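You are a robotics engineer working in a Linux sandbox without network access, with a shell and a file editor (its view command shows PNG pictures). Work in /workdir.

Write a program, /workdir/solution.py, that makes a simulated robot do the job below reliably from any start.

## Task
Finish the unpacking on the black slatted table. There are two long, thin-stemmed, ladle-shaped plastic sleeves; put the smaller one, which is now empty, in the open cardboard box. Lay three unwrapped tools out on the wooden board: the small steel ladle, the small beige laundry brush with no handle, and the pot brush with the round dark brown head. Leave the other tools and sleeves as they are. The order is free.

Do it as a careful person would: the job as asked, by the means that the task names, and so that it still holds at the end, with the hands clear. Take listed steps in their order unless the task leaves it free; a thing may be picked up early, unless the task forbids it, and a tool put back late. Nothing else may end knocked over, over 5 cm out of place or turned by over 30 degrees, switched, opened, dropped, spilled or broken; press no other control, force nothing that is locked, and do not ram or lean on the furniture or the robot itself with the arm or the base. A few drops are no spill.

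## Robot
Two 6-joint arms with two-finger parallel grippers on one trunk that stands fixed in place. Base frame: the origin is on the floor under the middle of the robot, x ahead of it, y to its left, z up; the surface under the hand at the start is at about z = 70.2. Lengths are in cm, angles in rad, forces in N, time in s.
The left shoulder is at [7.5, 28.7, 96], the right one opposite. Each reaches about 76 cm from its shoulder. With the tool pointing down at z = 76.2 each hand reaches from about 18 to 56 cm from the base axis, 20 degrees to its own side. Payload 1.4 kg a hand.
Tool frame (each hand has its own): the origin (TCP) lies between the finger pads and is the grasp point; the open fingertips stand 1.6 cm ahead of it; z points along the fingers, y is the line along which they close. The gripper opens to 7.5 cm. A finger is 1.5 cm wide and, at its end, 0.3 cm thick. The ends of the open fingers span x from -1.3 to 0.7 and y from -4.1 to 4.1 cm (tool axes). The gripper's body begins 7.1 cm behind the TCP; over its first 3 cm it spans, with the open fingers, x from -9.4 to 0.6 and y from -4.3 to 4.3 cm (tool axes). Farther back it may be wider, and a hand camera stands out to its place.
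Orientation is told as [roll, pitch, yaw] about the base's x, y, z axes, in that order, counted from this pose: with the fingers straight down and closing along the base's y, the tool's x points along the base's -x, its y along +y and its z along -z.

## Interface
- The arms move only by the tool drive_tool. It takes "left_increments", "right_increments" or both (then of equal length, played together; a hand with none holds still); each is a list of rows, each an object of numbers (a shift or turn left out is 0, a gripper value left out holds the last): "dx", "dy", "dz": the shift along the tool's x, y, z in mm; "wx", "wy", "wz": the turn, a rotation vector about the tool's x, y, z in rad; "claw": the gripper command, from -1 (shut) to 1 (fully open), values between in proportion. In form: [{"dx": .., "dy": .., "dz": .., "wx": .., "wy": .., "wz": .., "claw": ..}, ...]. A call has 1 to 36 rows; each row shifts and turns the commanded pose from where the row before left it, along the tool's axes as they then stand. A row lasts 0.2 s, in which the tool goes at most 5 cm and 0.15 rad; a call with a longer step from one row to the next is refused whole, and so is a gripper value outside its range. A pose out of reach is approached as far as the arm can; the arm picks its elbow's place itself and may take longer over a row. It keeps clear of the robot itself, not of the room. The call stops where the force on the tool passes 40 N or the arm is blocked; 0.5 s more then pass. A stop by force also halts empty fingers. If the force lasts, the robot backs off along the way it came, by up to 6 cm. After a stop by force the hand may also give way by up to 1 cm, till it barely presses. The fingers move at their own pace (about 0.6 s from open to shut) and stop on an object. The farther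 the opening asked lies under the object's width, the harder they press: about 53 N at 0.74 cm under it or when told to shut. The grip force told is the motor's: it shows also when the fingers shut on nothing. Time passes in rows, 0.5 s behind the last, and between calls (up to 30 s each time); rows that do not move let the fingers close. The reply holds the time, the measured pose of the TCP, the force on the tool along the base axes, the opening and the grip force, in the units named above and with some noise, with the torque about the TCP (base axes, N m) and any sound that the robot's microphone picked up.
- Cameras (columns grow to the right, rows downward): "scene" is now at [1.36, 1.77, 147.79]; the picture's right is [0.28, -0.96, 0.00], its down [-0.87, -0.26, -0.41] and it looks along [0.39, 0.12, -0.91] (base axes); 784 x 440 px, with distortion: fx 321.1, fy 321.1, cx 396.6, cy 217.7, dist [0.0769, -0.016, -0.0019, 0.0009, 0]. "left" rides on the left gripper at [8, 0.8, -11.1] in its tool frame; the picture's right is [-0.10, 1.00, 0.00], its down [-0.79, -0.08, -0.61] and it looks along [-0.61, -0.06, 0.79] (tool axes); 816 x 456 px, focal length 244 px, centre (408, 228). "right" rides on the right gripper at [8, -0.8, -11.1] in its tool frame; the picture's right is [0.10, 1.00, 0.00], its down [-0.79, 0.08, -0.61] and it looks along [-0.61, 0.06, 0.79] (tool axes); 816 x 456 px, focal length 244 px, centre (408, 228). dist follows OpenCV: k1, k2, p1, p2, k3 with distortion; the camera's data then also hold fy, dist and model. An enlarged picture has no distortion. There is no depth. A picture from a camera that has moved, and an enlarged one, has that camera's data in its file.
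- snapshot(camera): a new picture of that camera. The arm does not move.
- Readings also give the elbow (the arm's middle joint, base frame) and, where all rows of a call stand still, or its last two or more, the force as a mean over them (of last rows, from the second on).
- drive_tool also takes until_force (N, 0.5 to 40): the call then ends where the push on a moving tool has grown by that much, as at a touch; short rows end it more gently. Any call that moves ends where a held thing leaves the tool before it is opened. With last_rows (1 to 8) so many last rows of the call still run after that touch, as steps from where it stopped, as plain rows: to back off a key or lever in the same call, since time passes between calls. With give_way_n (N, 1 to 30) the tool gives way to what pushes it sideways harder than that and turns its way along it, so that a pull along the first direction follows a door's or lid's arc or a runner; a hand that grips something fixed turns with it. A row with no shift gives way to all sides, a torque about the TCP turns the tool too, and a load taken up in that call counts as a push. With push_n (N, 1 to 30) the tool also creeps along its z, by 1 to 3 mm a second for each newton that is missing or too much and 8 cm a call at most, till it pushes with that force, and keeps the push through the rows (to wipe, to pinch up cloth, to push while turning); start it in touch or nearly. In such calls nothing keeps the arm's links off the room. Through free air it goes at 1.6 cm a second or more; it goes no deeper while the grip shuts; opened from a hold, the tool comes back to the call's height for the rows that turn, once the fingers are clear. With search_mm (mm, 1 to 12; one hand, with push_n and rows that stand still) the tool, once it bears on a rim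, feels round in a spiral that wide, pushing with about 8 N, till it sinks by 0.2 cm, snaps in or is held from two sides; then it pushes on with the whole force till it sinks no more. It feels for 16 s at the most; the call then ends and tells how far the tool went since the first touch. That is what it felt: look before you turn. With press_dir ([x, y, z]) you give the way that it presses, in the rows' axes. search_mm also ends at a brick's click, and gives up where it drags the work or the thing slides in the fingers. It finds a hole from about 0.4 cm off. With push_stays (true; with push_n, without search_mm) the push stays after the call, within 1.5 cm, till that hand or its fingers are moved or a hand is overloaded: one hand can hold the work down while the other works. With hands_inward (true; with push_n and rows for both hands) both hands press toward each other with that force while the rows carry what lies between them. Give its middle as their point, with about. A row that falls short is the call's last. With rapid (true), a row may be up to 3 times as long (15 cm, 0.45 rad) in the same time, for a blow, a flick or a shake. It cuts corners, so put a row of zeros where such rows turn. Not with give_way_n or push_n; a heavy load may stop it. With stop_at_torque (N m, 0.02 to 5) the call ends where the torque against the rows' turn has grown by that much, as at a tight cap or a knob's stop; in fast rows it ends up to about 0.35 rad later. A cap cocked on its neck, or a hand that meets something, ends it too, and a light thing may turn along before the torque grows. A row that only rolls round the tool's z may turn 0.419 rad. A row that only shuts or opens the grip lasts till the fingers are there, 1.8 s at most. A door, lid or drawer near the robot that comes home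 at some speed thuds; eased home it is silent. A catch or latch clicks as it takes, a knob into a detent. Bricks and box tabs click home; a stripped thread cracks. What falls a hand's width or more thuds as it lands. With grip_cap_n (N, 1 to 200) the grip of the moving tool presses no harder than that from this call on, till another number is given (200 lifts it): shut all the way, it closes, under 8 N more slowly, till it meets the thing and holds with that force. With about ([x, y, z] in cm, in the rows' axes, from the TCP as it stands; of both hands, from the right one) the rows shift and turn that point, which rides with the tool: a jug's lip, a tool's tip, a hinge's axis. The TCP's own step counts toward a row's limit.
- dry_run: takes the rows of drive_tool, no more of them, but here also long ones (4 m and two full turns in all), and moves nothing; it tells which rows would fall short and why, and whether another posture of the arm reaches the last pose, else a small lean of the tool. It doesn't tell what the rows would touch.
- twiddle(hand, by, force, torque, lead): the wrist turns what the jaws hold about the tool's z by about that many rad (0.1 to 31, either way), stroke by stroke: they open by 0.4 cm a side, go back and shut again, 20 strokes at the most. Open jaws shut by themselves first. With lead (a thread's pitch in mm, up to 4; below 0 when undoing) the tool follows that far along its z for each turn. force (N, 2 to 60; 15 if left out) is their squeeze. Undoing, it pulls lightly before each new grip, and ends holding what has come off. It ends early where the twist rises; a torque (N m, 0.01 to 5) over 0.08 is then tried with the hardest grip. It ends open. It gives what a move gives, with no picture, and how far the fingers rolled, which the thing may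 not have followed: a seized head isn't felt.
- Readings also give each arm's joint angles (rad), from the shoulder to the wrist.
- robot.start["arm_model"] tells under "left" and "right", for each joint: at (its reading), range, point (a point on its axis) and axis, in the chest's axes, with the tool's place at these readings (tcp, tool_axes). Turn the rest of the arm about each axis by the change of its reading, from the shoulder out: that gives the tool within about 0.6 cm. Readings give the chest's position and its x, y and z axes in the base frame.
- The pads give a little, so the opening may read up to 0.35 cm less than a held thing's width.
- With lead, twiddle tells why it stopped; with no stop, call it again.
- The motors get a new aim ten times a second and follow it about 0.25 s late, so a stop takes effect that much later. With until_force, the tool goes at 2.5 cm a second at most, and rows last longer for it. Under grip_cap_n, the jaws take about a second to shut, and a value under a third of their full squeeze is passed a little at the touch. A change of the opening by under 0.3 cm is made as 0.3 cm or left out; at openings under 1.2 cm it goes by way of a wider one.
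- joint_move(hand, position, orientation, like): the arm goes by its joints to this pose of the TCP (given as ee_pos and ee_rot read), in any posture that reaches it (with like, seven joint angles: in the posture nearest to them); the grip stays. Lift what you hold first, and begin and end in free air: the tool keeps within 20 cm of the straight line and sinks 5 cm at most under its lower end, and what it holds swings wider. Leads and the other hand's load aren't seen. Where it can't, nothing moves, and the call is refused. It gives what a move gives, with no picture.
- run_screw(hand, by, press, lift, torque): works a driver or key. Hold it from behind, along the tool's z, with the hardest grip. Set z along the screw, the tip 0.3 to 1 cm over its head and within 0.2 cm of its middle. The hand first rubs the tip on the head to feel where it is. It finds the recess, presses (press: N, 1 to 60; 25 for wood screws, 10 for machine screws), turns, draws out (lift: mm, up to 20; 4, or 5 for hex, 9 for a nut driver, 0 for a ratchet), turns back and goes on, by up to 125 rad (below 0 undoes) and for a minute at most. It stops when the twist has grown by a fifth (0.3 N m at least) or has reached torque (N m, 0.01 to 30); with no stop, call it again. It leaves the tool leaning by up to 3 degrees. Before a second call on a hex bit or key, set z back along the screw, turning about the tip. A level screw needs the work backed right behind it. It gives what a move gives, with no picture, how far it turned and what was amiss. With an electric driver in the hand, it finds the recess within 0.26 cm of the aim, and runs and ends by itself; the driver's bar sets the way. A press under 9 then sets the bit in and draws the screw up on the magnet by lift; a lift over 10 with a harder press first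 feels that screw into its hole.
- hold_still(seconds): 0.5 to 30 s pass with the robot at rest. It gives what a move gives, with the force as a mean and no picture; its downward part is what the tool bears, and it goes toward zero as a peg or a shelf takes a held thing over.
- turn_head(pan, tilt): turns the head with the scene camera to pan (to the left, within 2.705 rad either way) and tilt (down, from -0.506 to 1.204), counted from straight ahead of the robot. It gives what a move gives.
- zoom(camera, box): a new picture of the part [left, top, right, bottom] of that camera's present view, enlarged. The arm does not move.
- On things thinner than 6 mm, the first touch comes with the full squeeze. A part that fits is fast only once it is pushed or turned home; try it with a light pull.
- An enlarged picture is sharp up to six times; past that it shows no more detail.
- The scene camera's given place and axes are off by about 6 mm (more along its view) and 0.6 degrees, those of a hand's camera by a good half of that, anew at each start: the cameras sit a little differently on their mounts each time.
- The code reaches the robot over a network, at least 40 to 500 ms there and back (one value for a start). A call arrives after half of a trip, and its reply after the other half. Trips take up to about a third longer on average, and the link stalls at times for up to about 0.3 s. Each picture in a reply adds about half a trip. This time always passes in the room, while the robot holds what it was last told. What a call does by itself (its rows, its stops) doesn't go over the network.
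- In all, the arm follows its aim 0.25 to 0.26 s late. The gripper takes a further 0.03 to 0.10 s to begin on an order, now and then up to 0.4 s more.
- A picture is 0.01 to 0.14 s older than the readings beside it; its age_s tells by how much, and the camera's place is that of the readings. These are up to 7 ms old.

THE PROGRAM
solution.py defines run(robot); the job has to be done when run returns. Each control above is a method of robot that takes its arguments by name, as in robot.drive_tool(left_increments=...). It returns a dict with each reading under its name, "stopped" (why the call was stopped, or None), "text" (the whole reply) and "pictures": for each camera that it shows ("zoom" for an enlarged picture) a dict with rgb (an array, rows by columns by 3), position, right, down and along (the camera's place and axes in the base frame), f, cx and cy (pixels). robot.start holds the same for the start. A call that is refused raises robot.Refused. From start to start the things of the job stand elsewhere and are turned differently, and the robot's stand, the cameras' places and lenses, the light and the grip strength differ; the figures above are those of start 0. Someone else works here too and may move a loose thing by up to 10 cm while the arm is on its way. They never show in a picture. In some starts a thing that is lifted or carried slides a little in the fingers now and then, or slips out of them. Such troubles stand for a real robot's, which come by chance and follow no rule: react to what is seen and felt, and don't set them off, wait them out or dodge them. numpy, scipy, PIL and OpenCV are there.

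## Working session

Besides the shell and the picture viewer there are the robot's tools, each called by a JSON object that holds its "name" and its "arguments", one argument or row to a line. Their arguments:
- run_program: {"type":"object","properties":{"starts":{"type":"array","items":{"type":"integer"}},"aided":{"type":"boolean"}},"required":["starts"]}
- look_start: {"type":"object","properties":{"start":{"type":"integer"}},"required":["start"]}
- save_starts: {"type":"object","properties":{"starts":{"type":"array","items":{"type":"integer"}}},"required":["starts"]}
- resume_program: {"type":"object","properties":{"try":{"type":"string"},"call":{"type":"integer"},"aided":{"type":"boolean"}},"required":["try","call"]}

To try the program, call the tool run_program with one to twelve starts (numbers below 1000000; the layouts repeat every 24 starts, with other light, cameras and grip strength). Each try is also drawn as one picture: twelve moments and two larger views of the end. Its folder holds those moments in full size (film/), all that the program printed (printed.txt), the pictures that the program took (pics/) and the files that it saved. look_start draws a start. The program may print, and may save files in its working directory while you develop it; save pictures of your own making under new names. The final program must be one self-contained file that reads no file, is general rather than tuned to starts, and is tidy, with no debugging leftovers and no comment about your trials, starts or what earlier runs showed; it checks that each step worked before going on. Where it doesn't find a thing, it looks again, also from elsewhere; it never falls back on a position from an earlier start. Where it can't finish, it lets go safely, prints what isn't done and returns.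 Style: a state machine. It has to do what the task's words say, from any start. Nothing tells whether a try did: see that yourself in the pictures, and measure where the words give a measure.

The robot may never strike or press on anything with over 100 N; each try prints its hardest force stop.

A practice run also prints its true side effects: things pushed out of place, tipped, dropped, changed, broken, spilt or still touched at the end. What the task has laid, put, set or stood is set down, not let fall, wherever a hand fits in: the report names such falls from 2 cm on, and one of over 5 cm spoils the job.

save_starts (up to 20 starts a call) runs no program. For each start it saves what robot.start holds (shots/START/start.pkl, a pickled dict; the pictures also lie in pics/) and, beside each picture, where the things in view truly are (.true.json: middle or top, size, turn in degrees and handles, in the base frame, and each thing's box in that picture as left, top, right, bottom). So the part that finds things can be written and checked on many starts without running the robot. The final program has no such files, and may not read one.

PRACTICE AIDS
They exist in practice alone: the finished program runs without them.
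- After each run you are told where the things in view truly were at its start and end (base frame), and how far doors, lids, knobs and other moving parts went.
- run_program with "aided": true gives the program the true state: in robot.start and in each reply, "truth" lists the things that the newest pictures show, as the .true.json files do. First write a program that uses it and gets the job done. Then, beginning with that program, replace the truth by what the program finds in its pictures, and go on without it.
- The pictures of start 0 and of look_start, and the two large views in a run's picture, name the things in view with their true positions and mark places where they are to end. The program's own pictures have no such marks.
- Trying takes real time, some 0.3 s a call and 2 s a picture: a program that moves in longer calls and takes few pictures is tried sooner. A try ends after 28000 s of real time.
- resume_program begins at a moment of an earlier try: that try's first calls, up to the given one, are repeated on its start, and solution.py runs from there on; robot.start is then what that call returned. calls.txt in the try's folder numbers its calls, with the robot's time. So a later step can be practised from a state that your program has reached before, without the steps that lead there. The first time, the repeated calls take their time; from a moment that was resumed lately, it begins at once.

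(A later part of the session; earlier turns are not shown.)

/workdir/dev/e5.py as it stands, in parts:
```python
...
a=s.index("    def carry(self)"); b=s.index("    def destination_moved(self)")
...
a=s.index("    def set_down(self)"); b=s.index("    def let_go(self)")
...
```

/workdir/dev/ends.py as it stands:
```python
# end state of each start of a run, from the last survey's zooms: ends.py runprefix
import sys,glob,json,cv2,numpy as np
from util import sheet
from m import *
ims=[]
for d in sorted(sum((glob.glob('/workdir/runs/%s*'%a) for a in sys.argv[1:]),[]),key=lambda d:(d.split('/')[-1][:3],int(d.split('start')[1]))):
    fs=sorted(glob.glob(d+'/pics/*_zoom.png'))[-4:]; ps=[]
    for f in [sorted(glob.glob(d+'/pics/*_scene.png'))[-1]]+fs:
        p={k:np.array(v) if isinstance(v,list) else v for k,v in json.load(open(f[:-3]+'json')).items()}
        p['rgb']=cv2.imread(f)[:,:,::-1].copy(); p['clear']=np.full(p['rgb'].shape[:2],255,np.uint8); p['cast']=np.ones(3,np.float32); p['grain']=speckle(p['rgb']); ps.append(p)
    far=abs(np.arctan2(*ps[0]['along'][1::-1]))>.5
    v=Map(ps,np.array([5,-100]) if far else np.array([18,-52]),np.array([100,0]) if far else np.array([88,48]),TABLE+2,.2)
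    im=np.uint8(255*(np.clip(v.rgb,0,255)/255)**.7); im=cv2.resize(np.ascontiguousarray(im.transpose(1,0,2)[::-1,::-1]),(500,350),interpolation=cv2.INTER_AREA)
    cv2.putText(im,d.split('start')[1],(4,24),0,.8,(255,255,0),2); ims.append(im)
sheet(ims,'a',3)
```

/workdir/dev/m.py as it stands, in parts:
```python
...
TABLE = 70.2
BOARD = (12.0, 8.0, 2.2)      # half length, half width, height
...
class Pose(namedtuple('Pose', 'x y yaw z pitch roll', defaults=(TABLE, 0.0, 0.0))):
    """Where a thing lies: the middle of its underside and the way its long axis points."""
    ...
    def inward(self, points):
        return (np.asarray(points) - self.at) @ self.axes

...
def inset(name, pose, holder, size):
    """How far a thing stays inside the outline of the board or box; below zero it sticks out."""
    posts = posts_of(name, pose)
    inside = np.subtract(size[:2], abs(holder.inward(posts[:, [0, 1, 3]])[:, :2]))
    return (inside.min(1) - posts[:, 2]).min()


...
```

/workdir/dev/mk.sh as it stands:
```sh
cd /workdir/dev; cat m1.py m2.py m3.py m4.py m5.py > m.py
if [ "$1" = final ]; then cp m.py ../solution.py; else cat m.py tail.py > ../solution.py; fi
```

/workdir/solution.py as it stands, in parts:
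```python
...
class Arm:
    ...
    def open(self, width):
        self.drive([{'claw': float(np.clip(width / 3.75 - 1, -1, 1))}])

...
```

```bash
cd /workdir/dev && python ends.py 077 && cat > t45.py <<'EOF'
from m import *
E={146:((31.2,18.5),(29.7,16.8,-90),(34.3,-22.4,-173),(35,-28,0),(32.7,-28,149),(38,-32.4,14)),
147:((32.2,16.6),(31.6,15.2,-78),(35.8,-27.2,-6),(35,-33,0),(27.3,-32.4,-71),(35.6,-36.9,14)),
148:((38.2,13.4),(37.3,12.5,-178),(39.5,-27.5,36),(40,-28,0),(33.4,-25,141),(42.7,-32,18)),
149:((38.3,20.2),(38.2,21.4,79),(41.7,-22.8,-8),(40,-28,0),(32.6,-31,144),(40.1,-27.5,-29)),
150:((38.5,16.5),(38.6,17.6,88),(35.3,-27.9,-6),(35,-33,0),(26.9,-33.2,-83),(35.4,-37.2,15)),
151:((32.7,14.9),(31.8,14.6,-95),(37.3,-27.8,-7),(35,-33,0),(27.2,-32.5,-75),(36,-37,13)),
152:((34.6,22.7),(35.1,22.7,-85),(41.7,-22.9,-7),(40,-28,0),(33.3,-28,-16),(41.1,-32.3,14)),
153:((29,17.6),(28.2,16.5,-95),(34.2,-27.3,174),(35,-23,0),(33.7,-21.9,168),(38.7,-18,-14)),
154:((26.7,21.8),(26.9,21.6,90),(36.7,-17.6,-5),(35,-23,0),(30.2,-22.7,154),(39.2,-27,13)),
155:((32,20.5),(32.2,18,80),(38.5,-27.6,37),(40,-28,0),(33,-24.4,138),(42.7,-32,16)),
156:((27.7,17.3),(26.9,15.4,-90),(34.6,-38.1,174),(35,-33,0),(32.8,-32.6,-28),(38.7,-28.2,-12)),
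217:((50.9,-75.2),(48.5,-76,-129),(74.2,-35.2,166),(76.4,-36.8,135),(71.6,-29.6,-23),(74.8,-41.1,-22))}
P=lambda t:Pose(t[0],t[1],np.radians(t[2]))
for k,(s,bx,la,bo,lb,pb) in E.items():
    print(k,'sleeve off box middle',np.round(P(bx).inward([*s,TABLE])[:2],1),'inset on board',{n:round(inset(n,P(p),P(bo),BOARD),1) for n,p in (('ladle',la),('laundry brush',lb),('pot brush',pb))})
EOF
python t45.py
```

```text
146 sleeve off box middle [-1.7  1.5] inset on board {'ladle': np.float64(0.2), 'laundry brush': np.float64(4.4), 'pot brush': np.float64(0.4)}
147 sleeve off box middle [-1.2  0.9] inset on board {'ladle': np.float64(-0.0), 'laundry brush': np.float64(0.9), 'pot brush': np.float64(1.2)}
148 sleeve off box middle [-0.9 -0.9] inset on board {'ladle': np.float64(-0.1), 'laundry brush': np.float64(1.3), 'pot brush': np.float64(0.6)}
149 sleeve off box middle [-1.2 -0.3] inset on board {'ladle': np.float64(-0.5), 'laundry brush': np.float64(0.7), 'pot brush': np.float64(2.2)}
150 sleeve off box middle [-1.1  0.1] inset on board {'ladle': np.float64(0.7), 'laundry brush': np.float64(0.6), 'pot brush': np.float64(0.8)}
151 sleeve off box middle [-0.4  0.9] inset on board {'ladle': np.float64(-1.1), 'laundry brush': np.float64(0.8), 'pot brush': np.float64(1.1)}
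152 sleeve off box middle [-0.  -0.5] inset on board {'ladle': np.float64(-0.5), 'laundry brush': np.float64(1.3), 'pot brush': np.float64(0.8)}
153 sleeve off box middle [-1.2  0.7] inset on board {'ladle': np.float64(0.4), 'laundry brush': np.float64(3.6), 'pot brush': np.float64(-0.3)}
154 sleeve off box middle [0.2 0.2] inset on board {'ladle': np.float64(-0.5), 'laundry brush': np.float64(3.2), 'pot brush': np.float64(-0.8)}
155 sleeve off box middle [2.4 0.6] inset on board {'ladle': np.float64(-0.1), 'laundry brush': np.float64(0.6), 'pot brush': np.float64(0.8)}
156 sleeve off box middle [-1.9  0.8] inset on board {'ladle': np.float64(0.7), 'laundry brush': np.float64(4.0), 'pot brush': np.float64(-0.3)}
217 sleeve off box middle [-2.1  1.4] inset on board {'ladle': np.float64(-0.4), 'laundry brush': np.float64(-0.5), 'pot brush': np.float64(-0.2)}
```

View /workdir/pics/a.png

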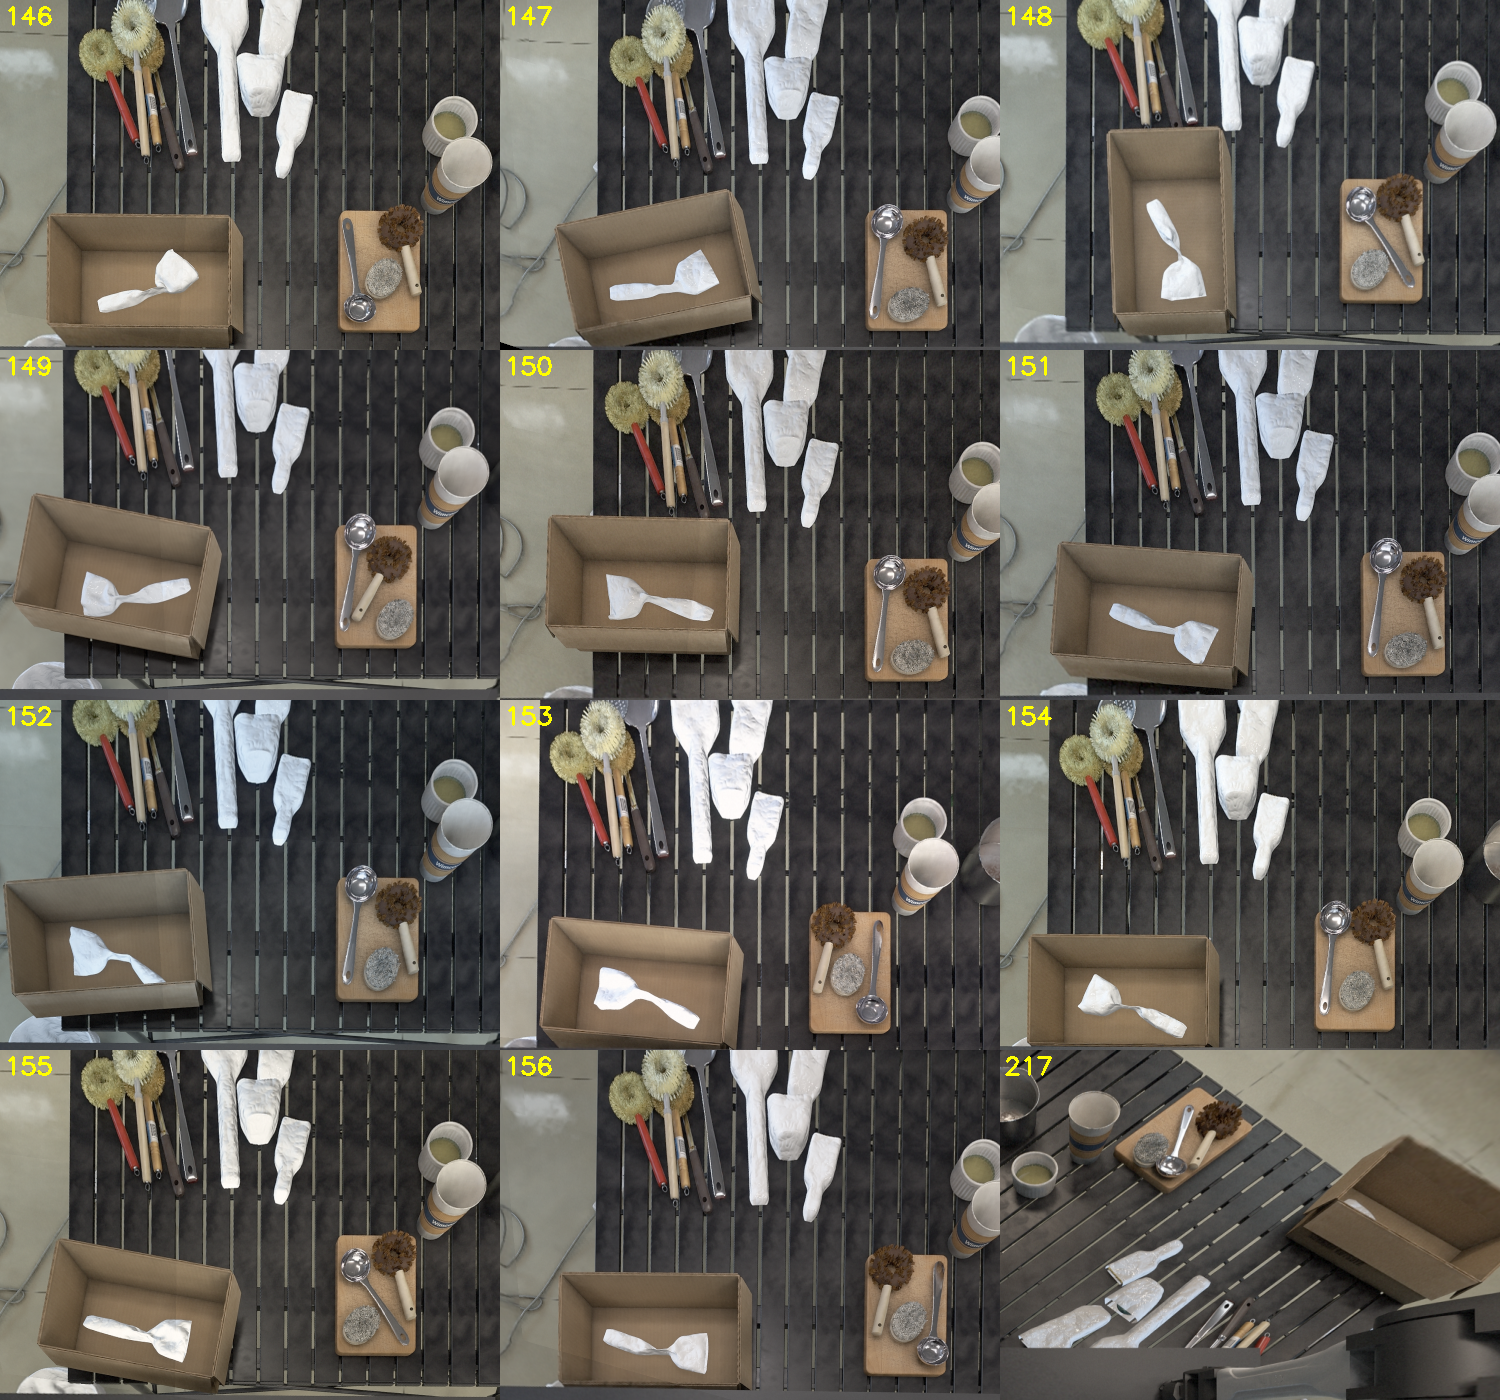

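```bash
cd /workdir/runs; ls 077_start153 077_start153/film; for s in 153; do grep -n -i -B7 -A8 "stopped\|limit" 077_start$s/calls.txt | cut -c1-220; done; head -5 077_start153/calls.txt; for s in 146 154 155 156 217; do echo == $s; grep -n -i "left the\|stopped" 077_start$s/calls.txt | cut -c1-220; done
```

```text
077_start153:
calls.txt
film
film.png
pics
printed.txt
solution.py

077_start153/film:
00_0s.png
01_26s.png
02_63s.png
03_95s.png
04_110s.png
05_144s.png
06_159s.png
07_205s.png
08_260s.png
09_328s.png
10_383s.png
11_409s.png
1 1.1 s turn_head
2 6.2 s drive_tool
3 9.7 s drive_tool
4 9.9 s snapshot
5 13.4 s turn_head
== 146
== 154
== 155
== 156
== 217
```

View /workdir/runs/077_start153/film.png

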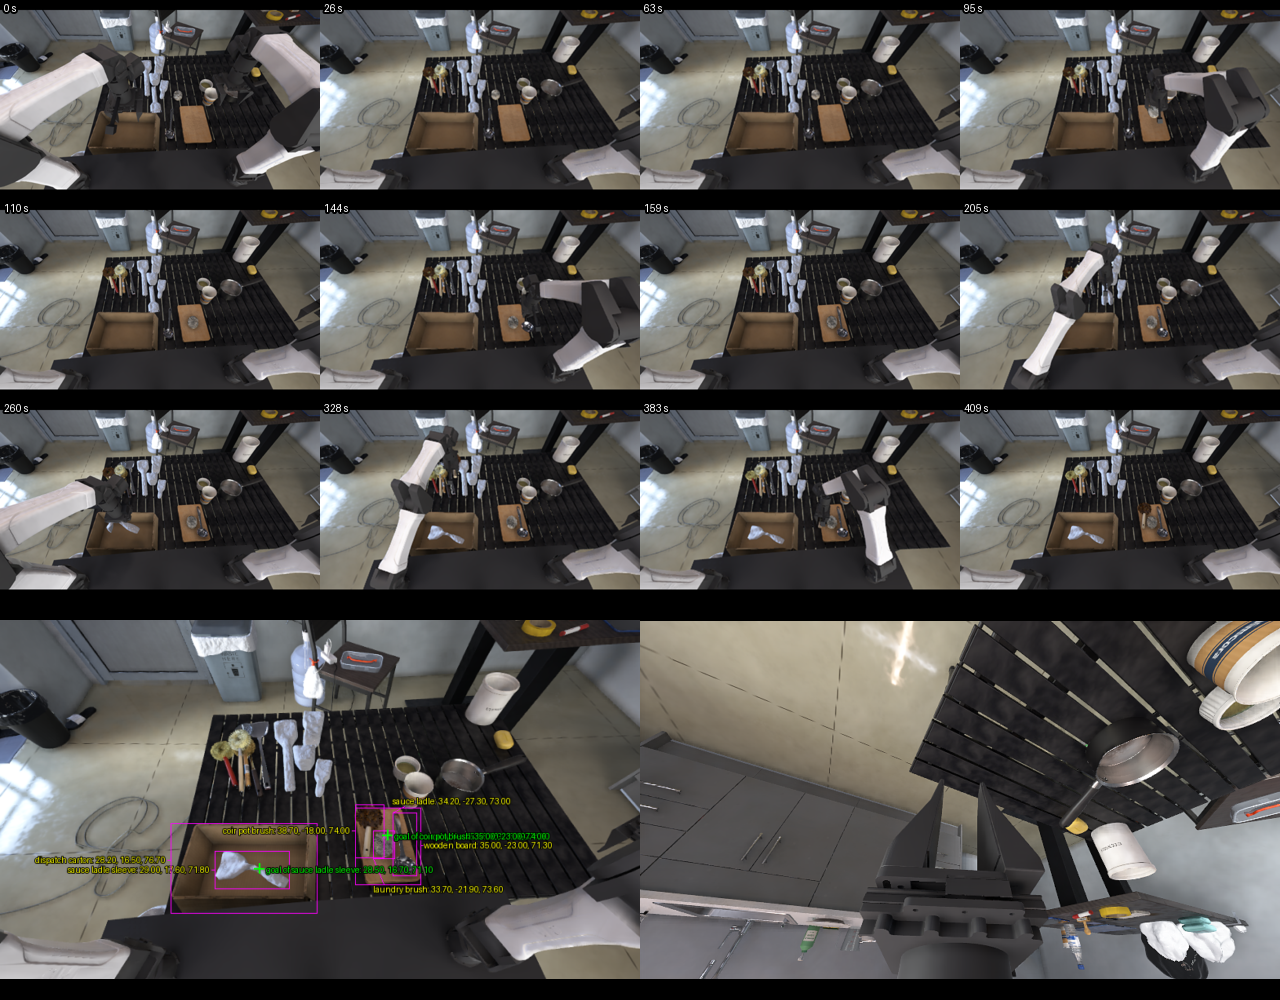

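```bash
cd /workdir/runs; for s in 146 153 154 155 156 217; do echo == $s; grep -B3 -A2 hold_still 077_start$s/calls.txt | tr '\n' ';'; echo; done; cmp /workdir/solution.py 077_start153/solution.py && echo same-as-run; cd /workdir; grep -n -i "start [0-9]\|trial\|debug\|todo\b\|layout\|run [0-9]" solution.py | grep -v "todo =\|in todo"; python - <<'EOF'
import ast,re
s=open('/workdir/solution.py').read(); t=ast.parse(s)
names=[n.name for n in ast.walk(t) if isinstance(n,(ast.FunctionDef,ast.ClassDef))]+[a.asname or a.name for n in ast.walk(t) if isinstance(n,(ast.Import,ast.ImportFrom)) for a in n.names]+[x.id for n in t.body if isinstance(n,ast.Assign) for g in n.targets for x in ast.walk(g) if isinstance(x,ast.Name)]
print('unused:',[n for n in set(names) if len(re.findall(r'\b%s\b'%n,s))<2])
EOF
grep -n -B3 "the state machine$" solution.py
```

```text
== 146
180 338.3 s drive_tool;181 339.9 s drive_tool;182 341.7 s drive_tool;183 343.3 s hold_still;184 344.3 s drive_tool;185 346.4 s drive_tool;
== 153
97 186.2 s drive_tool;98 188.5 s drive_tool;99 192.7 s drive_tool;100 194.4 s hold_still;101 196.6 s drive_tool;102 204.7 s drive_tool;
== 154
92 183.8 s drive_tool;93 186.1 s drive_tool;94 188.9 s drive_tool;95 190.6 s hold_still;96 192.2 s drive_tool;97 200.2 s drive_tool;
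== 155
66 128.1 s drive_tool;67 130.7 s drive_tool;68 134.5 s drive_tool;69 136.1 s hold_still;70 137.1 s drive_tool;71 139.1 s drive_tool;
== 156
157 359.0 s drive_tool;158 361.1 s drive_tool;159 363.5 s drive_tool;160 365.5 s hold_still;161 366.9 s drive_tool;162 369.3 s drive_tool;
== 217
175 395.9 s drive_tool;176 397.5 s drive_tool;177 400.4 s drive_tool;178 401.9 s hold_still;179 403.1 s drive_tool;180 405.1 s drive_tool;
same-as-run
unused: []
1280-        if least >= 1:
1281-            break
1282-    return best[1]
1283:# ------------------------------------------------------------------ the state machine
```

```bash
cd /workdir/dev && printf '\n\n' >> m4.py && sh mk.sh final && cp ../solution.py final78.py && diff final77.py final78.py; python -c "
import ast;print('same code:',ast.dump(ast.parse(open('final77.py').read()))==ast.dump(ast.parse(open('../solution.py').read())))"; grep -n -B3 "^# -----" ../solution.py | cut -c1-70
```

```text
1282a1283,1284
> 
> 
same code: True
13-from scipy.spatial.distance import cdist
14-from scipy.spatial.transform import Rotation
15-
16:# -----------------------------------------------------------------
--
88-    return new.outward(old.inward(frame[0])), new.axes @ old.axes.T
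89-
90-
91:# -----------------------------------------------------------------
--
201-    return (cdist(posts[:, :2], others[:, :2]) - posts[:, 2:3] - o
202-
203-
204:# ----------------------------------------------------------------
--
525-    return (ends[0] - ends[1]) / 2 if abs(sum(ends) - opening) < 0
526-
527-
528:# ----------------------------------------------------------------
--
826-    return adopt(values)[1]
827-
828-
829:# ----------------------------------------------------------------
--
982-    return np.stack([places[..., :1] + turned.real, places[..., 1:
983-
984-
985:# ----------------------------------------------------------------
--
1282-    return best[1]
1283-
1284-
1285:# ---------------------------------------------------------------
```

{"name": "run_program", "arguments": {
  "starts": [157,158,159,161,162,163,164,165,166,167,168,170]
}}

```text
start 157: the program ran to its end; ended at 425 s after 229 calls; force stops 0; side effects: none; picture: runs/078_start157/film.png
truly, at the start (base frame, cm): sauce ladle sleeve middle [54.9, -3.5, 70.9]; dispatch carton middle [34.4, 15.0, 76.7], turned -6.0 degrees; sauce ladle middle [23.3, -9.3, 70.6], turned 9.0 degrees; wooden board middle [35.0, -28.0, 71.3], turned 0.0 degrees; laundry brush middle [65.5, -20.0, 71.4], turned 67.0 degrees; coir pot brush middle [72.7, 27.1, 74.6], turned 16.0 degrees; paper cup middle [50.5, -40.0, 75.8], turned -90.0 degrees; oil dish middle [63.5, -41.5, 72.5], turned -90.0 degrees; flat brush sleeve middle [62.8, -10.0, 71.0]; red-handled pot brush middle [70.6, 25.1, 71.6], turned 21.0 degrees; nylon pot brush middle [69.8, 19.8, 73.9], turned 4.0 degrees; burnt milk pan middle [57.0, -65.0, 75.1], turned -80.0 degrees; skimmer middle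 [74.2, 17.2, 71.3], turned 15.0 degrees; sisal pot brush middle [70.8, 18.4, 71.9], turned 9.0 degrees; laundry brush sleeve middle [72.3, -3.9, 71.8]
truly, at the end (base frame, cm): sauce ladle sleeve middle [36.7, 13.3, 71.7]; dispatch carton middle [34.4, 15.0, 76.7], turned -6.0 degrees; sauce ladle middle [35.9, -23.3, 73.0], turned -7.0 degrees; wooden board middle [35.0, -28.0, 71.3], turned 0.0 degrees; laundry brush middle [28.0, -28.1, 73.6], turned 80.0 degrees; coir pot brush middle [35.2, -32.6, 74.0], turned 14.0 degrees; paper cup middle [50.5, -40.0, 75.8], turned -90.0 degrees
Interrupted in try_lift: stopped in row 1 (right hand): the held thing left the tool; the commanded pose is now the measured one
Interrupted in carry: stopped in row 15 (right hand): the held thing left the tool; the commanded pose is now the measured one
Done: the sleeve is in the box, the tools on the board.

start 158: the program ran to its end; ended at 347 s after 197 calls; force stops 0; side effects: none; picture: runs/078_start158/film.png
truly, at the start (base frame, cm): sauce ladle sleeve middle [54.9, 1.5, 70.9]; dispatch carton middle [33.1, 18.9, 76.7], turned -2.0 degrees; sauce ladle middle [28.1, -4.6, 70.8], turned 149.0 degrees; wooden board middle [35.0, -23.0, 71.3], turned 0.0 degrees; laundry brush middle [62.5, -21.0, 71.4], turned -68.0 degrees; coir pot brush middle [72.7, 32.1, 74.6], turned 16.0 degrees; paper cup middle [50.5, -35.0, 75.8], turned -90.0 degrees; oil dish middle [63.5, -36.5, 72.5], turned -90.0 degrees; burnt milk pan middle [57.0, -60.0, 75.1], turned -80.0 degrees
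truly, at the end (base frame, cm): sauce ladle sleeve middle [33.9, 18.4, 71.8]; dispatch carton middle [33.1, 18.9, 76.7], turned -2.0 degrees; sauce ladle middle [34.4, -18.1, 73.0], turned -173.0 degrees; wooden board middle [35.0, -23.0, 71.3], turned 0.0 degrees; laundry brush middle [33.9, -23.3, 73.6], turned -11.0 degrees; coir pot brush middle [39.0, -27.4, 74.0], turned 15.0 degrees
Done: the sleeve is in the box, the tools on the board.

start 159: the program ran to its end; ended at 368 s after 215 calls; force stops 0; side effects: none; picture: runs/078_start159/film.png
truly, at the start (base frame, cm): sauce ladle sleeve middle [54.9, -8.5, 70.9]; dispatch carton middle [29.7, 11.8, 76.7], turned -90.0 degrees; sauce ladle middle [23.5, -14.1, 70.6], turned -26.0 degrees; wooden board middle [35.0, -33.0, 71.3], turned 0.0 degrees; laundry brush middle [64.0, -34.0, 71.4], turned 79.0 degrees; coir pot brush middle [72.7, 22.1, 74.6], turned 16.0 degrees; paper cup middle [50.5, -45.0, 75.8], turned -90.0 degrees
truly, at the end (base frame, cm): sauce ladle sleeve middle [31.2, 12.1, 71.8]; dispatch carton middle [29.7, 11.8, 76.7], turned -90.0 degrees; sauce ladle middle [36.5, -28.3, 73.0], turned -6.0 degrees; wooden board middle [35.0, -33.0, 71.3], turned 0.0 degrees; laundry brush middle [27.6, -33.3, 73.6], turned 69.0 degrees; coir pot brush middle [35.9, -37.4, 74.0], turned 14.0 degrees; paper cup middle [50.5, -45.0, 75.8], turned -90.0 degrees
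Interrupted in carry: stopped in row 5 (right hand): the held thing left the tool; the commanded pose is now the measured one
Done: the sleeve is in the box, the tools on the board.

start 161: the program ran to its end; ended at 270 s after 137 calls; force stops 2, the hardest at 40 N; side effects: none; picture: runs/078_start161/film.png
truly, at the start (base frame, cm): sauce ladle sleeve middle [54.9, -8.5, 70.9]; dispatch carton middle [29.7, 11.8, 76.7], turned -90.0 degrees; sauce ladle middle [31.1, -17.0, 70.8], turned -21.0 degrees; wooden board middle [35.0, -33.0, 71.3], turned 0.0 degrees; laundry brush middle [59.4, -27.6, 71.4], turned -21.0 degrees; coir pot brush middle [72.7, 22.1, 74.6], turned 16.0 degrees; paper cup middle [50.5, -45.0, 75.8], turned -90.0 degrees
truly, at the end (base frame, cm): sauce ladle sleeve middle [47.6, -10.6, 71.2]; dispatch carton middle [29.7, 11.8, 76.7], turned -90.0 degrees; sauce ladle middle [36.3, -27.9, 73.0], turned -7.0 degrees; wooden board middle [35.0, -33.0, 71.3], turned 0.0 degrees; laundry brush middle [28.0, -33.2, 73.6], turned -101.0 degrees; coir pot brush middle [72.7, 22.1, 74.6], turned 16.0 degrees; paper cup middle [50.5, -45.0, 75.8], turned -90.0 degrees
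Interrupted in retake: stopped in row 1 (right hand): the force on the tool passed its limit at 40 N (the readings are from after the stop); the commanded pose is now the measured one
Interrupted in try_lift: stopped in row 8 (right hand): the held thing left the tool; the commanded pose is now the measured one
Interrupted in carry: stopped in row 7 (right hand): the force on the tool passed its limit at 40 N (the readings are from after the stop); the commanded pose is now the measured one
Interrupted in carry: the arm fell short
Not done: sleeve, pot brush.

start 162: the program ran to its end; ended at 450 s after 237 calls; force stops 0; side effects: none; picture: runs/078_start162/film.png
truly, at the start (base frame, cm): sauce ladle sleeve middle [59.9, -3.5, 70.9]; dispatch carton middle [31.9, 15.1, 76.7], turned -82.0 degrees; sauce ladle middle [46.6, -13.8, 70.8], turned -172.0 degrees; wooden board middle [40.0, -28.0, 71.3], turned 0.0 degrees; laundry brush middle [64.2, -22.3, 71.4], turned -95.0 degrees; coir pot brush middle [77.7, 27.1, 74.6], turned 16.0 degrees
truly, at the end (base frame, cm): sauce ladle sleeve middle [31.9, 17.7, 71.8]; dispatch carton middle [31.9, 15.1, 76.7], turned -82.0 degrees; sauce ladle middle [39.4, -32.5, 73.0], turned 173.0 degrees; wooden board middle [40.0, -28.0, 71.3], turned 0.0 degrees; laundry brush middle [37.5, -26.9, 73.6], turned 160.0 degrees; coir pot brush middle [43.4, -22.4, 74.0], turned -13.0 degrees
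Done: the sleeve is in the box, the tools on the board.

start 163: the program ran to its end; ended at 329 s after 176 calls; force stops 0; side effects: none; picture: runs/078_start163/film.png
truly, at the start (base frame, cm): sauce ladle sleeve middle [54.9, -8.5, 70.9]; dispatch carton middle [32.7, 16.6, 76.7], turned 84.0 degrees; sauce ladle middle [23.8, -13.6, 70.6], turned 12.0 degrees; wooden board middle [35.0, -33.0, 71.3], turned 0.0 degrees; laundry brush middle [55.0, -30.1, 71.4], turned -123.0 degrees; coir pot brush middle [72.7, 22.1, 74.6], turned 16.0 degrees; paper cup middle [50.5, -45.0, 75.8], turned -90.0 degrees
truly, at the end (base frame, cm): sauce ladle sleeve middle [31.7, 14.9, 71.7]; dispatch carton middle [32.7, 16.6, 76.7], turned 84.0 degrees; sauce ladle middle [36.5, -28.9, 73.0], turned -5.0 degrees; wooden board middle [35.0, -33.0, 71.3], turned 0.0 degrees; laundry brush middle [28.1, -33.9, 73.6], turned 165.0 degrees; coir pot brush middle [36.7, -38.4, 74.0], turned 13.0 degrees; paper cup middle [50.5, -45.0, 75.8], turned -90.0 degrees
Done: the sleeve is in the box, the tools on the board.

start 164: the program ran to its end; ended at 465 s after 205 calls; force stops 0; side effects: none; picture: runs/078_start164/film.png
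truly, at the start (base frame, cm): sauce ladle sleeve middle [59.9, -3.5, 70.9]; dispatch carton middle [36.5, 15.9, 76.7], turned 165.0 degrees; sauce ladle middle [29.3, -7.7, 70.6], turned -8.0 degrees; wooden board middle [40.0, -28.0, 71.3], turned 0.0 degrees; laundry brush middle [66.8, -22.6, 71.4], turned -41.0 degrees; coir pot brush middle [77.7, 27.1, 74.6], turned 16.0 degrees; paper cup middle [55.5, -40.0, 75.8], turned -90.0 degrees
truly, at the end (base frame, cm): sauce ladle sleeve middle [39.8, 15.5, 71.8]; dispatch carton middle [36.5, 15.9, 76.7], turned 165.0 degrees; sauce ladle middle [41.7, -22.9, 73.0], turned -7.0 degrees; wooden board middle [40.0, -28.0, 71.3], turned 0.0 degrees; laundry brush middle [33.6, -27.8, 73.6], turned 25.0 degrees; coir pot brush middle [40.3, -32.1, 74.0], turned 14.0 degrees
Interrupted in carry: stopped in row 32 (right hand): the held thing left the tool; the commanded pose is now the measured one
Done: the sleeve is in the box, the tools on the board.

start 165: the program ran to its end; ended at 428 s after 212 calls; force stops 0; side effects: none; picture: runs/078_start165/film.png
truly, at the start (base frame, cm): sauce ladle sleeve middle [54.9, -8.5, 70.9]; dispatch carton middle [35.3, 15.5, 76.7], turned 168.0 degrees; sauce ladle middle [23.8, -15.8, 70.6], turned -20.0 degrees; wooden board middle [35.0, -33.0, 71.3], turned 0.0 degrees; laundry brush middle [64.6, -30.3, 71.4], turned -68.0 degrees; coir pot brush middle [72.7, 22.1, 74.6], turned 16.0 degrees; paper cup middle [50.5, -45.0, 75.8], turned -90.0 degrees
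truly, at the end (base frame, cm): sauce ladle sleeve middle [34.5, 12.9, 71.8]; dispatch carton middle [35.1, 15.6, 76.7], turned 168.0 degrees; sauce ladle middle [35.6, -28.2, 73.0], turned -7.0 degrees; wooden board middle [35.0, -33.0, 71.3], turned 0.0 degrees; laundry brush middle [28.1, -33.3, 73.6], turned 164.0 degrees; coir pot brush middle [35.1, -37.6, 74.0], turned 15.0 degrees; paper cup middle [50.5, -45.0, 75.8], turned -90.0 degrees
Done: the sleeve is in the box, the tools on the board.

start 166: the program ran to its end; ended at 355 s after 200 calls; force stops 1, the hardest at 40 N; side effects: none; picture: runs/078_start166/film.png
truly, at the start (base frame, cm): sauce ladle sleeve middle [59.9, -3.5, 70.9]; dispatch carton middle [34.1, 16.1, 76.7], turned 92.0 degrees; sauce ladle middle [34.0, -12.3, 70.8], turned -21.0 degrees; wooden board middle [40.0, -28.0, 71.3], turned 0.0 degrees; laundry brush middle [68.5, -31.9, 71.4], turned -178.0 degrees; coir pot brush middle [77.7, 27.1, 74.6], turned 16.0 degrees; paper cup middle [55.5, -40.0, 75.8], turned -90.0 degrees
truly, at the end (base frame, cm): sauce ladle sleeve middle [35.2, 16.4, 71.8]; dispatch carton middle [34.1, 16.1, 76.7], turned 92.0 degrees; sauce ladle middle [41.6, -22.8, 73.0], turned -7.0 degrees; wooden board middle [40.0, -28.0, 71.3], turned 0.0 degrees; laundry brush middle [33.0, -27.6, 73.6], turned 161.0 degrees; coir pot brush middle [40.2, -31.8, 74.0], turned 13.0 degrees
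Interrupted in set_down: stopped in row 5 (right hand): the force on the tool passed its limit at 40 N (the readings are from after the stop); the commanded pose is now the measured one
Done: the sleeve is in the box, the tools on the board.

start 167: the program ran to its end; ended at 413 s after 184 calls; force stops 0; side effects: none; picture: runs/078_start167/film.png
truly, at the start (base frame, cm): sauce ladle sleeve middle [54.9, 1.5, 70.9]; dispatch carton middle [35.3, 19.8, 76.7], turned 3.0 degrees; sauce ladle middle [28.5, -7.7, 70.8], turned -179.0 degrees; wooden board middle [35.0, -23.0, 71.3], turned 0.0 degrees; laundry brush middle [69.4, -15.3, 71.4], turned 109.0 degrees; coir pot brush middle [72.7, 32.1, 74.6], turned 16.0 degrees; paper cup middle [50.5, -35.0, 75.8], turned -90.0 degrees
truly, at the end (base frame, cm): sauce ladle sleeve middle [37.4, 20.1, 72.1]; dispatch carton middle [35.3, 19.8, 76.7], turned 3.0 degrees; sauce ladle middle [34.8, -28.1, 73.0], turned 174.0 degrees; wooden board middle [35.0, -23.0, 71.3], turned 0.0 degrees; laundry brush middle [34.1, -23.9, 73.6], turned 167.0 degrees; coir pot brush middle [37.6, -19.4, 74.0], turned -19.0 degrees
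Done: the sleeve is in the box, the tools on the board.

start 168: the program ran to its end; ended at 349 s after 188 calls; force stops 0; side effects: none; picture: runs/078_start168/film.png
truly, at the start (base frame, cm): sauce ladle sleeve middle [59.9, -3.5, 70.9]; dispatch carton middle [34.7, 16.8, 76.7], turned -90.0 degrees; sauce ladle middle [28.4, -12.7, 70.6], turned -1.0 degrees; wooden board middle [40.0, -28.0, 71.3], turned 0.0 degrees; laundry brush middle [61.0, -27.5, 71.4], turned -155.0 degrees; coir pot brush middle [77.7, 27.1, 74.6], turned 16.0 degrees; paper cup middle [55.5, -40.0, 75.8], turned -90.0 degrees
truly, at the end (base frame, cm): sauce ladle sleeve middle [34.0, 16.7, 71.8]; dispatch carton middle [34.7, 16.8, 76.7], turned -90.0 degrees; sauce ladle middle [41.8, -22.9, 73.0], turned -7.0 degrees; wooden board middle [40.0, -28.0, 71.3], turned 0.0 degrees; laundry brush middle [32.8, -27.8, 73.6], turned 160.0 degrees; coir pot brush middle [41.2, -31.7, 74.0], turned 12.0 degrees
Done: the sleeve is in the box, the tools on the board.

start 170: the program ran to its end; ended at 341 s after 176 calls; force stops 0; side effects: none; picture: runs/078_start170/film.png
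truly, at the start (base frame, cm): sauce ladle sleeve middle [54.9, -3.5, 70.9]; dispatch carton middle [29.7, 16.8, 76.7], turned -90.0 degrees; sauce ladle middle [29.5, -14.2, 70.8], turned 180.0 degrees; wooden board middle [35.0, -28.0, 71.3], turned 0.0 degrees; laundry brush middle [57.7, -28.2, 71.4], turned -120.0 degrees; coir pot brush middle [72.7, 27.1, 74.6], turned 16.0 degrees; paper cup middle [50.5, -40.0, 75.8], turned -90.0 degrees
truly, at the end (base frame, cm): sauce ladle sleeve middle [29.0, 18.5, 72.0]; dispatch carton middle [29.7, 16.8, 76.7], turned -90.0 degrees; sauce ladle middle [34.1, -22.1, 73.0], turned -173.0 degrees; wooden board middle [35.0, -28.0, 71.3], turned 0.0 degrees; laundry brush middle [33.0, -27.9, 73.6], turned 159.0 degrees; coir pot brush middle [38.9, -31.7, 74.0], turned 14.0 degrees
Done: the sleeve is in the box, the tools on the board.
```

```bash
cd /workdir/runs/078_start161; sed -n '80,140p' calls.txt | tr '\n' ';'; echo; ls film pics | tr '\n' ' '; cat ../../dev/tail.py; cd ../../dev; python ends.py 078; cp ../pics/a.png ../pics/ends078.png
```

```text
80 166.9 s snapshot;81 168.2 s drive_tool;82 170.2 s drive_tool;83 172.1 s drive_tool;84 173.3 s drive_tool;85 175.2 s drive_tool;86 177.8 s drive_tool;87 179.1 s drive_tool;88 180.3 s drive_tool;89 182.0 s drive_tool;90 183.4 s drive_tool;91 184.6 s drive_tool;92 185.8 s drive_tool;93 188.7 s drive_tool;94 191.1 s drive_tool;95 192.3 s drive_tool;96 193.7 s drive_tool;97 195.3 s drive_tool;98 196.7 s drive_tool;99 201.6 s drive_tool;100 204.2 s drive_tool;101 205.4 s drive_tool;102 206.6 s drive_tool;103 208.4 s hold_still;104 210.0 s drive_tool;105 211.0 s drive_tool;106 212.2 s drive_tool;107 213.8 s drive_tool;108 216.3 s drive_tool;109 218.1 s hold_still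;110 219.7 s drive_tool;111 222.0 s drive_tool;112 223.8 s hold_still;113 225.9 s drive_tool;114 226.9 s drive_tool;115 227.9 s drive_tool;116 229.5 s drive_tool;117 231.8 s drive_tool;118 233.3 s drive_tool;119 234.3 s drive_tool;120 236.3 s drive_tool;121 237.9 s drive_tool;122 239.1 s drive_tool;123 240.2 s drive_tool;124 241.2 s drive_tool;125 247.4 s drive_tool;126 249.9 s drive_tool;127 254.9 s drive_tool;128 256.7 s hold_still;129 258.1 s drive_tool;130 260.1 s drive_tool;131 266.3 s drive_tool;132 267.4 s joint_move;133 267.7 s snapshot;134 268.1 s zoom;135 268.6 s zoom;136 269.0 s zoom;137 269.5 s zoom;
film: 00_0s.png 01_19s.png 02_35s.png 03_74s.png 04_91s.png 05_105s.png 06_124s.png 07_142s.png 08_163s.png 09_204s.png 10_240s.png 11_270s.png  pics: 000_left.json 000_left.png 000_right.json 000_right.png 000_scene.json 000_scene.png 005_scene.json 005_scene.png 010_left.json 010_left.png 015_right.json 015_right.png 018_scene.json 018_scene.png 019_zoom.json 019_zoom.png 020_zoom.json 020_zoom.png 021_scene.json 021_scene.png 022_zoom.json 022_zoom.png 023_zoom.json 023_zoom.png 024_zoom.json 024_zoom.png 025_zoom.json 025_zoom.png 031_right.json 031_right.png 036_right.json 036_right.png 046_scene.json 046_scene.png 052_scene.json 052_scene.png 057_scene.json 057_scene.png 058_zoom.json 058_zoom.png 059_zoom.json 059_zoom.png 060_zoom.json 060_zoom.png 061_zoom.json 061_zoom.png 066_right.json 066_right.png 068_right.json 068_right.png 077_scene.json 077_scene.png 080_scene.json 080_scene.png 085_scene.json 085_scene.png 086_zoom.json 086_zoom.png 087_zoom.json 087_zoom.png 088_zoom.json 088_zoom.png 089_zoom.json 089_zoom.png 094_right.json 094_right.png 096_right.json 096_right.png 157_scene.json 157_scene.png 158_zoom.json 158_zoom.png 159_zoom.json 159_zoom.png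 160_zoom.json 160_zoom.png 161_zoom.json 161_zoom.png 

# ---- dev logging
import pickle as _pk, time as _tm
_N={'board':'wooden board','box':'dispatch carton','sleeve':'sauce ladle sleeve','ladle':'sauce ladle','laundry brush':'laundry brush','pot brush':'coir pot brush','cup':'paper cup'}
class _Spy:
    def __init__(s,r): s._r=r; s.start=r.start; s.Refused=r.Refused; s.truth={}; s.t=0; s.calls=0; s.t0=_tm.time(); s.see(r.start)
    def see(s,r):
        s.t=r.get('time',s.t)
        for t in r.get('truth') or []:
            if t['name']=='laundry brush' and any(u['name']=='laundry brush sleeve' and np.hypot(*np.subtract(u['centre'],t['centre'])[:2])<2.5 for u in r['truth']): continue
            if t['name'] in('flat brush','shoe brush'): continue
            o=s.truth.get(t['name'])
            if o and 'sleeve' not in t['name'] and t['name'] not in('sauce ladle','laundry brush','coir pot brush') and np.linalg.norm(np.subtract(o['centre'],t['centre']))>.25: _log('SHIFT',t['name'],_f(np.subtract(t['centre'],o['centre'])),r.get('right_ee_pos'),r.get('left_ee_pos'))
            s.truth[t['name']]=t
        return r
    def __getattr__(s,k):
        def f(**kw):
            if s.t>2500 or _tm.time()-s.t0>5400: raise RuntimeError('watchdog')
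            s.calls+=1; r=s.see(getattr(s._r,k)(**kw))
            if 'out of reach' in r.get('text',''): _log('TEXT',[l for l in r['text'].split('\n') if 'out of reach' in l][0][:300])
            h=next((h for h in('left','right') if h+'_increments' in kw or kw.get('hand')==h),None)
            if h:
                a=next(a for a in _J[0].arms if a.hand==h); _C.append((s.calls,k,kw,{x:y for x,y in r.items() if x not in('pictures','truth')},a.aim))
                if r.get('stopped') or 'out of reach' in r.get('text',''): _log('STOP',h,'pos',_f(r[h+'_ee_pos']),'F',_f(r[h+'_force']),'q',_f(r[h+'_joint angles'],2),'aim',_f(a.aim[0]),_f(a.inverse(a.aim)[0],2),'open',r[h+'_opening'])
            return r
        return f
_L=[];_P=[];_C=[];_J=[None];_S=[None];_pics={}
def _log(*a): _L.append('%3d %5.1f '%(_S[0].calls,_S[0].t)+' '.join(str(x) for x in a))
def _f(v,d=1): return '['+' '.join('%.*f'%(d,x) for x in v)+']'
def _terr(name,pose):
    t=_S[0].truth.get(_N[name])
    if not t or not pose: return ''
    c=np.array(t['centre'][:2]); y=np.radians(t.get('yaw',0))
    if name=='sleeve':
        k=np.array(t['corners']); a=(k[0]+k[1])/2; b=(k[2]+k[3])/2; c=((a+b)/2)[:2]; y=np.arctan2(*(a-b)[1::-1])
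    if name=='pot brush' and t['tilt']>10: c=c+.47*level(y)[:2]
    return 'err '+_f([*(pose.at[:2]-c),np.degrees(wrap(pose.yaw-y,MODELS[name].period))])
def _keep(p):
    k=id(p['rgb'])
    if k not in _pics: _pics[k]=(p['rgb'],len(_pics),cv2.imencode('.jpg',p['rgb'],[1,95])[1],cv2.imencode('.png',p['clear'])[1])
    return {**{a:b for a,b in p.items() if a not in('rgb','clear','grain')},'id':_pics[k][1]}
def _patch():
    f0=World.find; b0=World.best_of; sc=[]
    def best_of(s,*a): r=b0(s,*a); sc.append(round(r[0],2)); return r
    def find(s,pictures,name,*a,**k):
        sc.clear(); last=s.poses.get(name); ps=dict(s.poses); r=f0(s,pictures,name,*a,**k)
        _P.append(dict(pics=[_keep(p) for p in pictures],name=name,last=last and tuple(last),found=r and tuple(r),truth=dict(_S[0].truth),poses={n:tuple(p) for n,p in ps.items()}))
        _log('  find#%d'%(len(_P)-1),'hand' if pictures[0]['position'][2]<135 else 'head',name,sc,r and _f([r.x,r.y,np.degrees(r.yaw),r.z]),_terr(name,r)); return r
    World.find=find; World.best_of=best_of
    s0=Arm.settle
    def settle(s,goal,*a,**k):
        s0(s,goal,*a,**k); p,R=s.frame; _log('    settle',_f(goal[0]),'off tool-xy/z',_f([(p-goal[0])@np.cross(goal[1][:,1],UP),(p-goal[0])@goal[1][:,1],(p-goal[0])[2]],2),'rot',_f(np.degrees(turn_between(goal[1],R))),'lag',_f(s.read[0]-s.aim[0]))
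    Arm.settle=settle
    m0=World.has_moved
    def hm(s,pictures,name):
        sc.clear(); last=s.poses[name]; st=map_around(pictures,name,last,4,.15).match(name,last,[last.yaw],.9,blur=1.5)[0][0]; r=m0(s,pictures,name); n=s.poses[name]
        _P.append(dict(pics=[_keep(p) for p in pictures],name=name,last=tuple(last),found=tuple(n),truth=dict(_S[0].truth),poses={}))
        _log('  moved#%d'%(len(_P)-1),name,'stays %.2f'%st,sc,'MOVED' if r else '',_terr(name,n)); return r
    World.has_moved=hm
    w0=swing_of_pot_brush
    def sw(p,pose,place):
        r=w0(p,pose,place); _P.append(dict(pics=[_keep(p)],name='swing',last=tuple(pose),found=r,place=place,truth=dict(_S[0].truth))); t=_S[0].truth.get(_N['pot brush']) or {}
        _log('  swing#%d'%(len(_P)-1),_f([np.degrees(r[0]),r[1]]),'true tilt',t.get('tilt')); return r
    globals()['swing_of_pot_brush']=sw
    g0=fit_in_space
    def fis(p,n,f,pl): g=g0(p,n,f,pl); _P.append(dict(pics=[_keep(p)],name=n,last=tuple(f),found=g and tuple(g),truth=dict(_S[0].truth),poses={})); _log('  fit#%d'%(len(_P)-1),g and _f([g.x,g.y,np.degrees(g.yaw),g.z,np.degrees(g.pitch)]),_terr(n,g)); return g
    globals()['fit_in_space']=fis
    h0=Arm.shut
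    def shut(s,f): h0(s,f); _log('    shut',s.opening)
    Arm.shut=shut
    p0=Arm.pinch
    def pinch(s,f): p0(s,f); _log('    shut pinch',s.opening,s.squeeze)
    Arm.pinch=pinch
    for n in 'begin orient calibrate survey scout choose replan approach align grasp try_lift drag tip_over retake carry lay_down set_down look_in_box recover go_on finish'.split():
        def mk(n,g):
            def st(s):
                t=_tm.process_time(); _log(n.upper()); r=g(s)
                if n in('choose','replan','align') and s.plan and r.__name__ in('approach','carry'):
                    p=s.plan; _log('  plan',p.name,('hook%.1f'%p.drag.beyond if p.drag.beyond else 'drag') if p.drag else '',p.hold.arm.hand,'merit %.2f place %.1f head %.0f lean %.0f'%(p.merit,p.hold.place,np.degrees(p.hold.heading),np.degrees(p.hold.lean)),'->',_f([p.target.x,p.target.y,np.degrees(wrap(p.target.yaw)),p.target.z]),'cpu %.1f'%(_tm.process_time()-t))
                if n=='try_lift': _log('  shut rise %.1f squeeze %.1f'%(s.arm.frame[0][2]-s.load[2][0][2],s.arm.squeeze))
                if n=='look_in_box': _log('  boxed',s.world.boxed)
                if n=='calibrate':
                    _log('  head',_f(s.head.offset[:3]),_f(np.degrees(s.head.offset[3:]),2),*[a.hand+_f(a.shift,2)+_f(np.degrees(a.twist))+'%.2f'%a.mount for a in s.arms],*[k+_terr(k,s.world.poses[k]) for k in('board','box')])
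                return r
            st.__name__=n; return st
        setattr(Job,n,mk(n,getattr(Job,n)))
    c0=calibrate
    def cal(head,arms,poses,shots):
        _P.append(dict(name='cal',poses={n:tuple(p) for n,p in poses.items()},truth=dict(_S[0].truth),mounts=[a.mount for a in arms],wide=_keep(head.wide),shots=[('head' if o is head else o.hand,n,_keep(p),r,tuple(f)) for o,n,p,r,f in shots]))
        return c0(head,arms,poses,shots)
    globals()['calibrate']=cal
def run(robot):
    _S[0]=_Spy(robot); _patch(); pr=print
    globals()['print']=lambda *a:(_log('PRINT',*a),pr(*a))
    try: _J[0]=Job(_S[0]); _J[0].run()
    finally:
        _log('real %.0f s'%(_tm.time()-_S[0].t0)); open('log.txt','w').write('\n'.join(_L)+'\n'); _pk.dump((_P,{v[1]:v[2:] for v in _pics.values()}),open('finds.pkl','wb')); _pk.dump(_C,open('calls.pkl','wb'))
```

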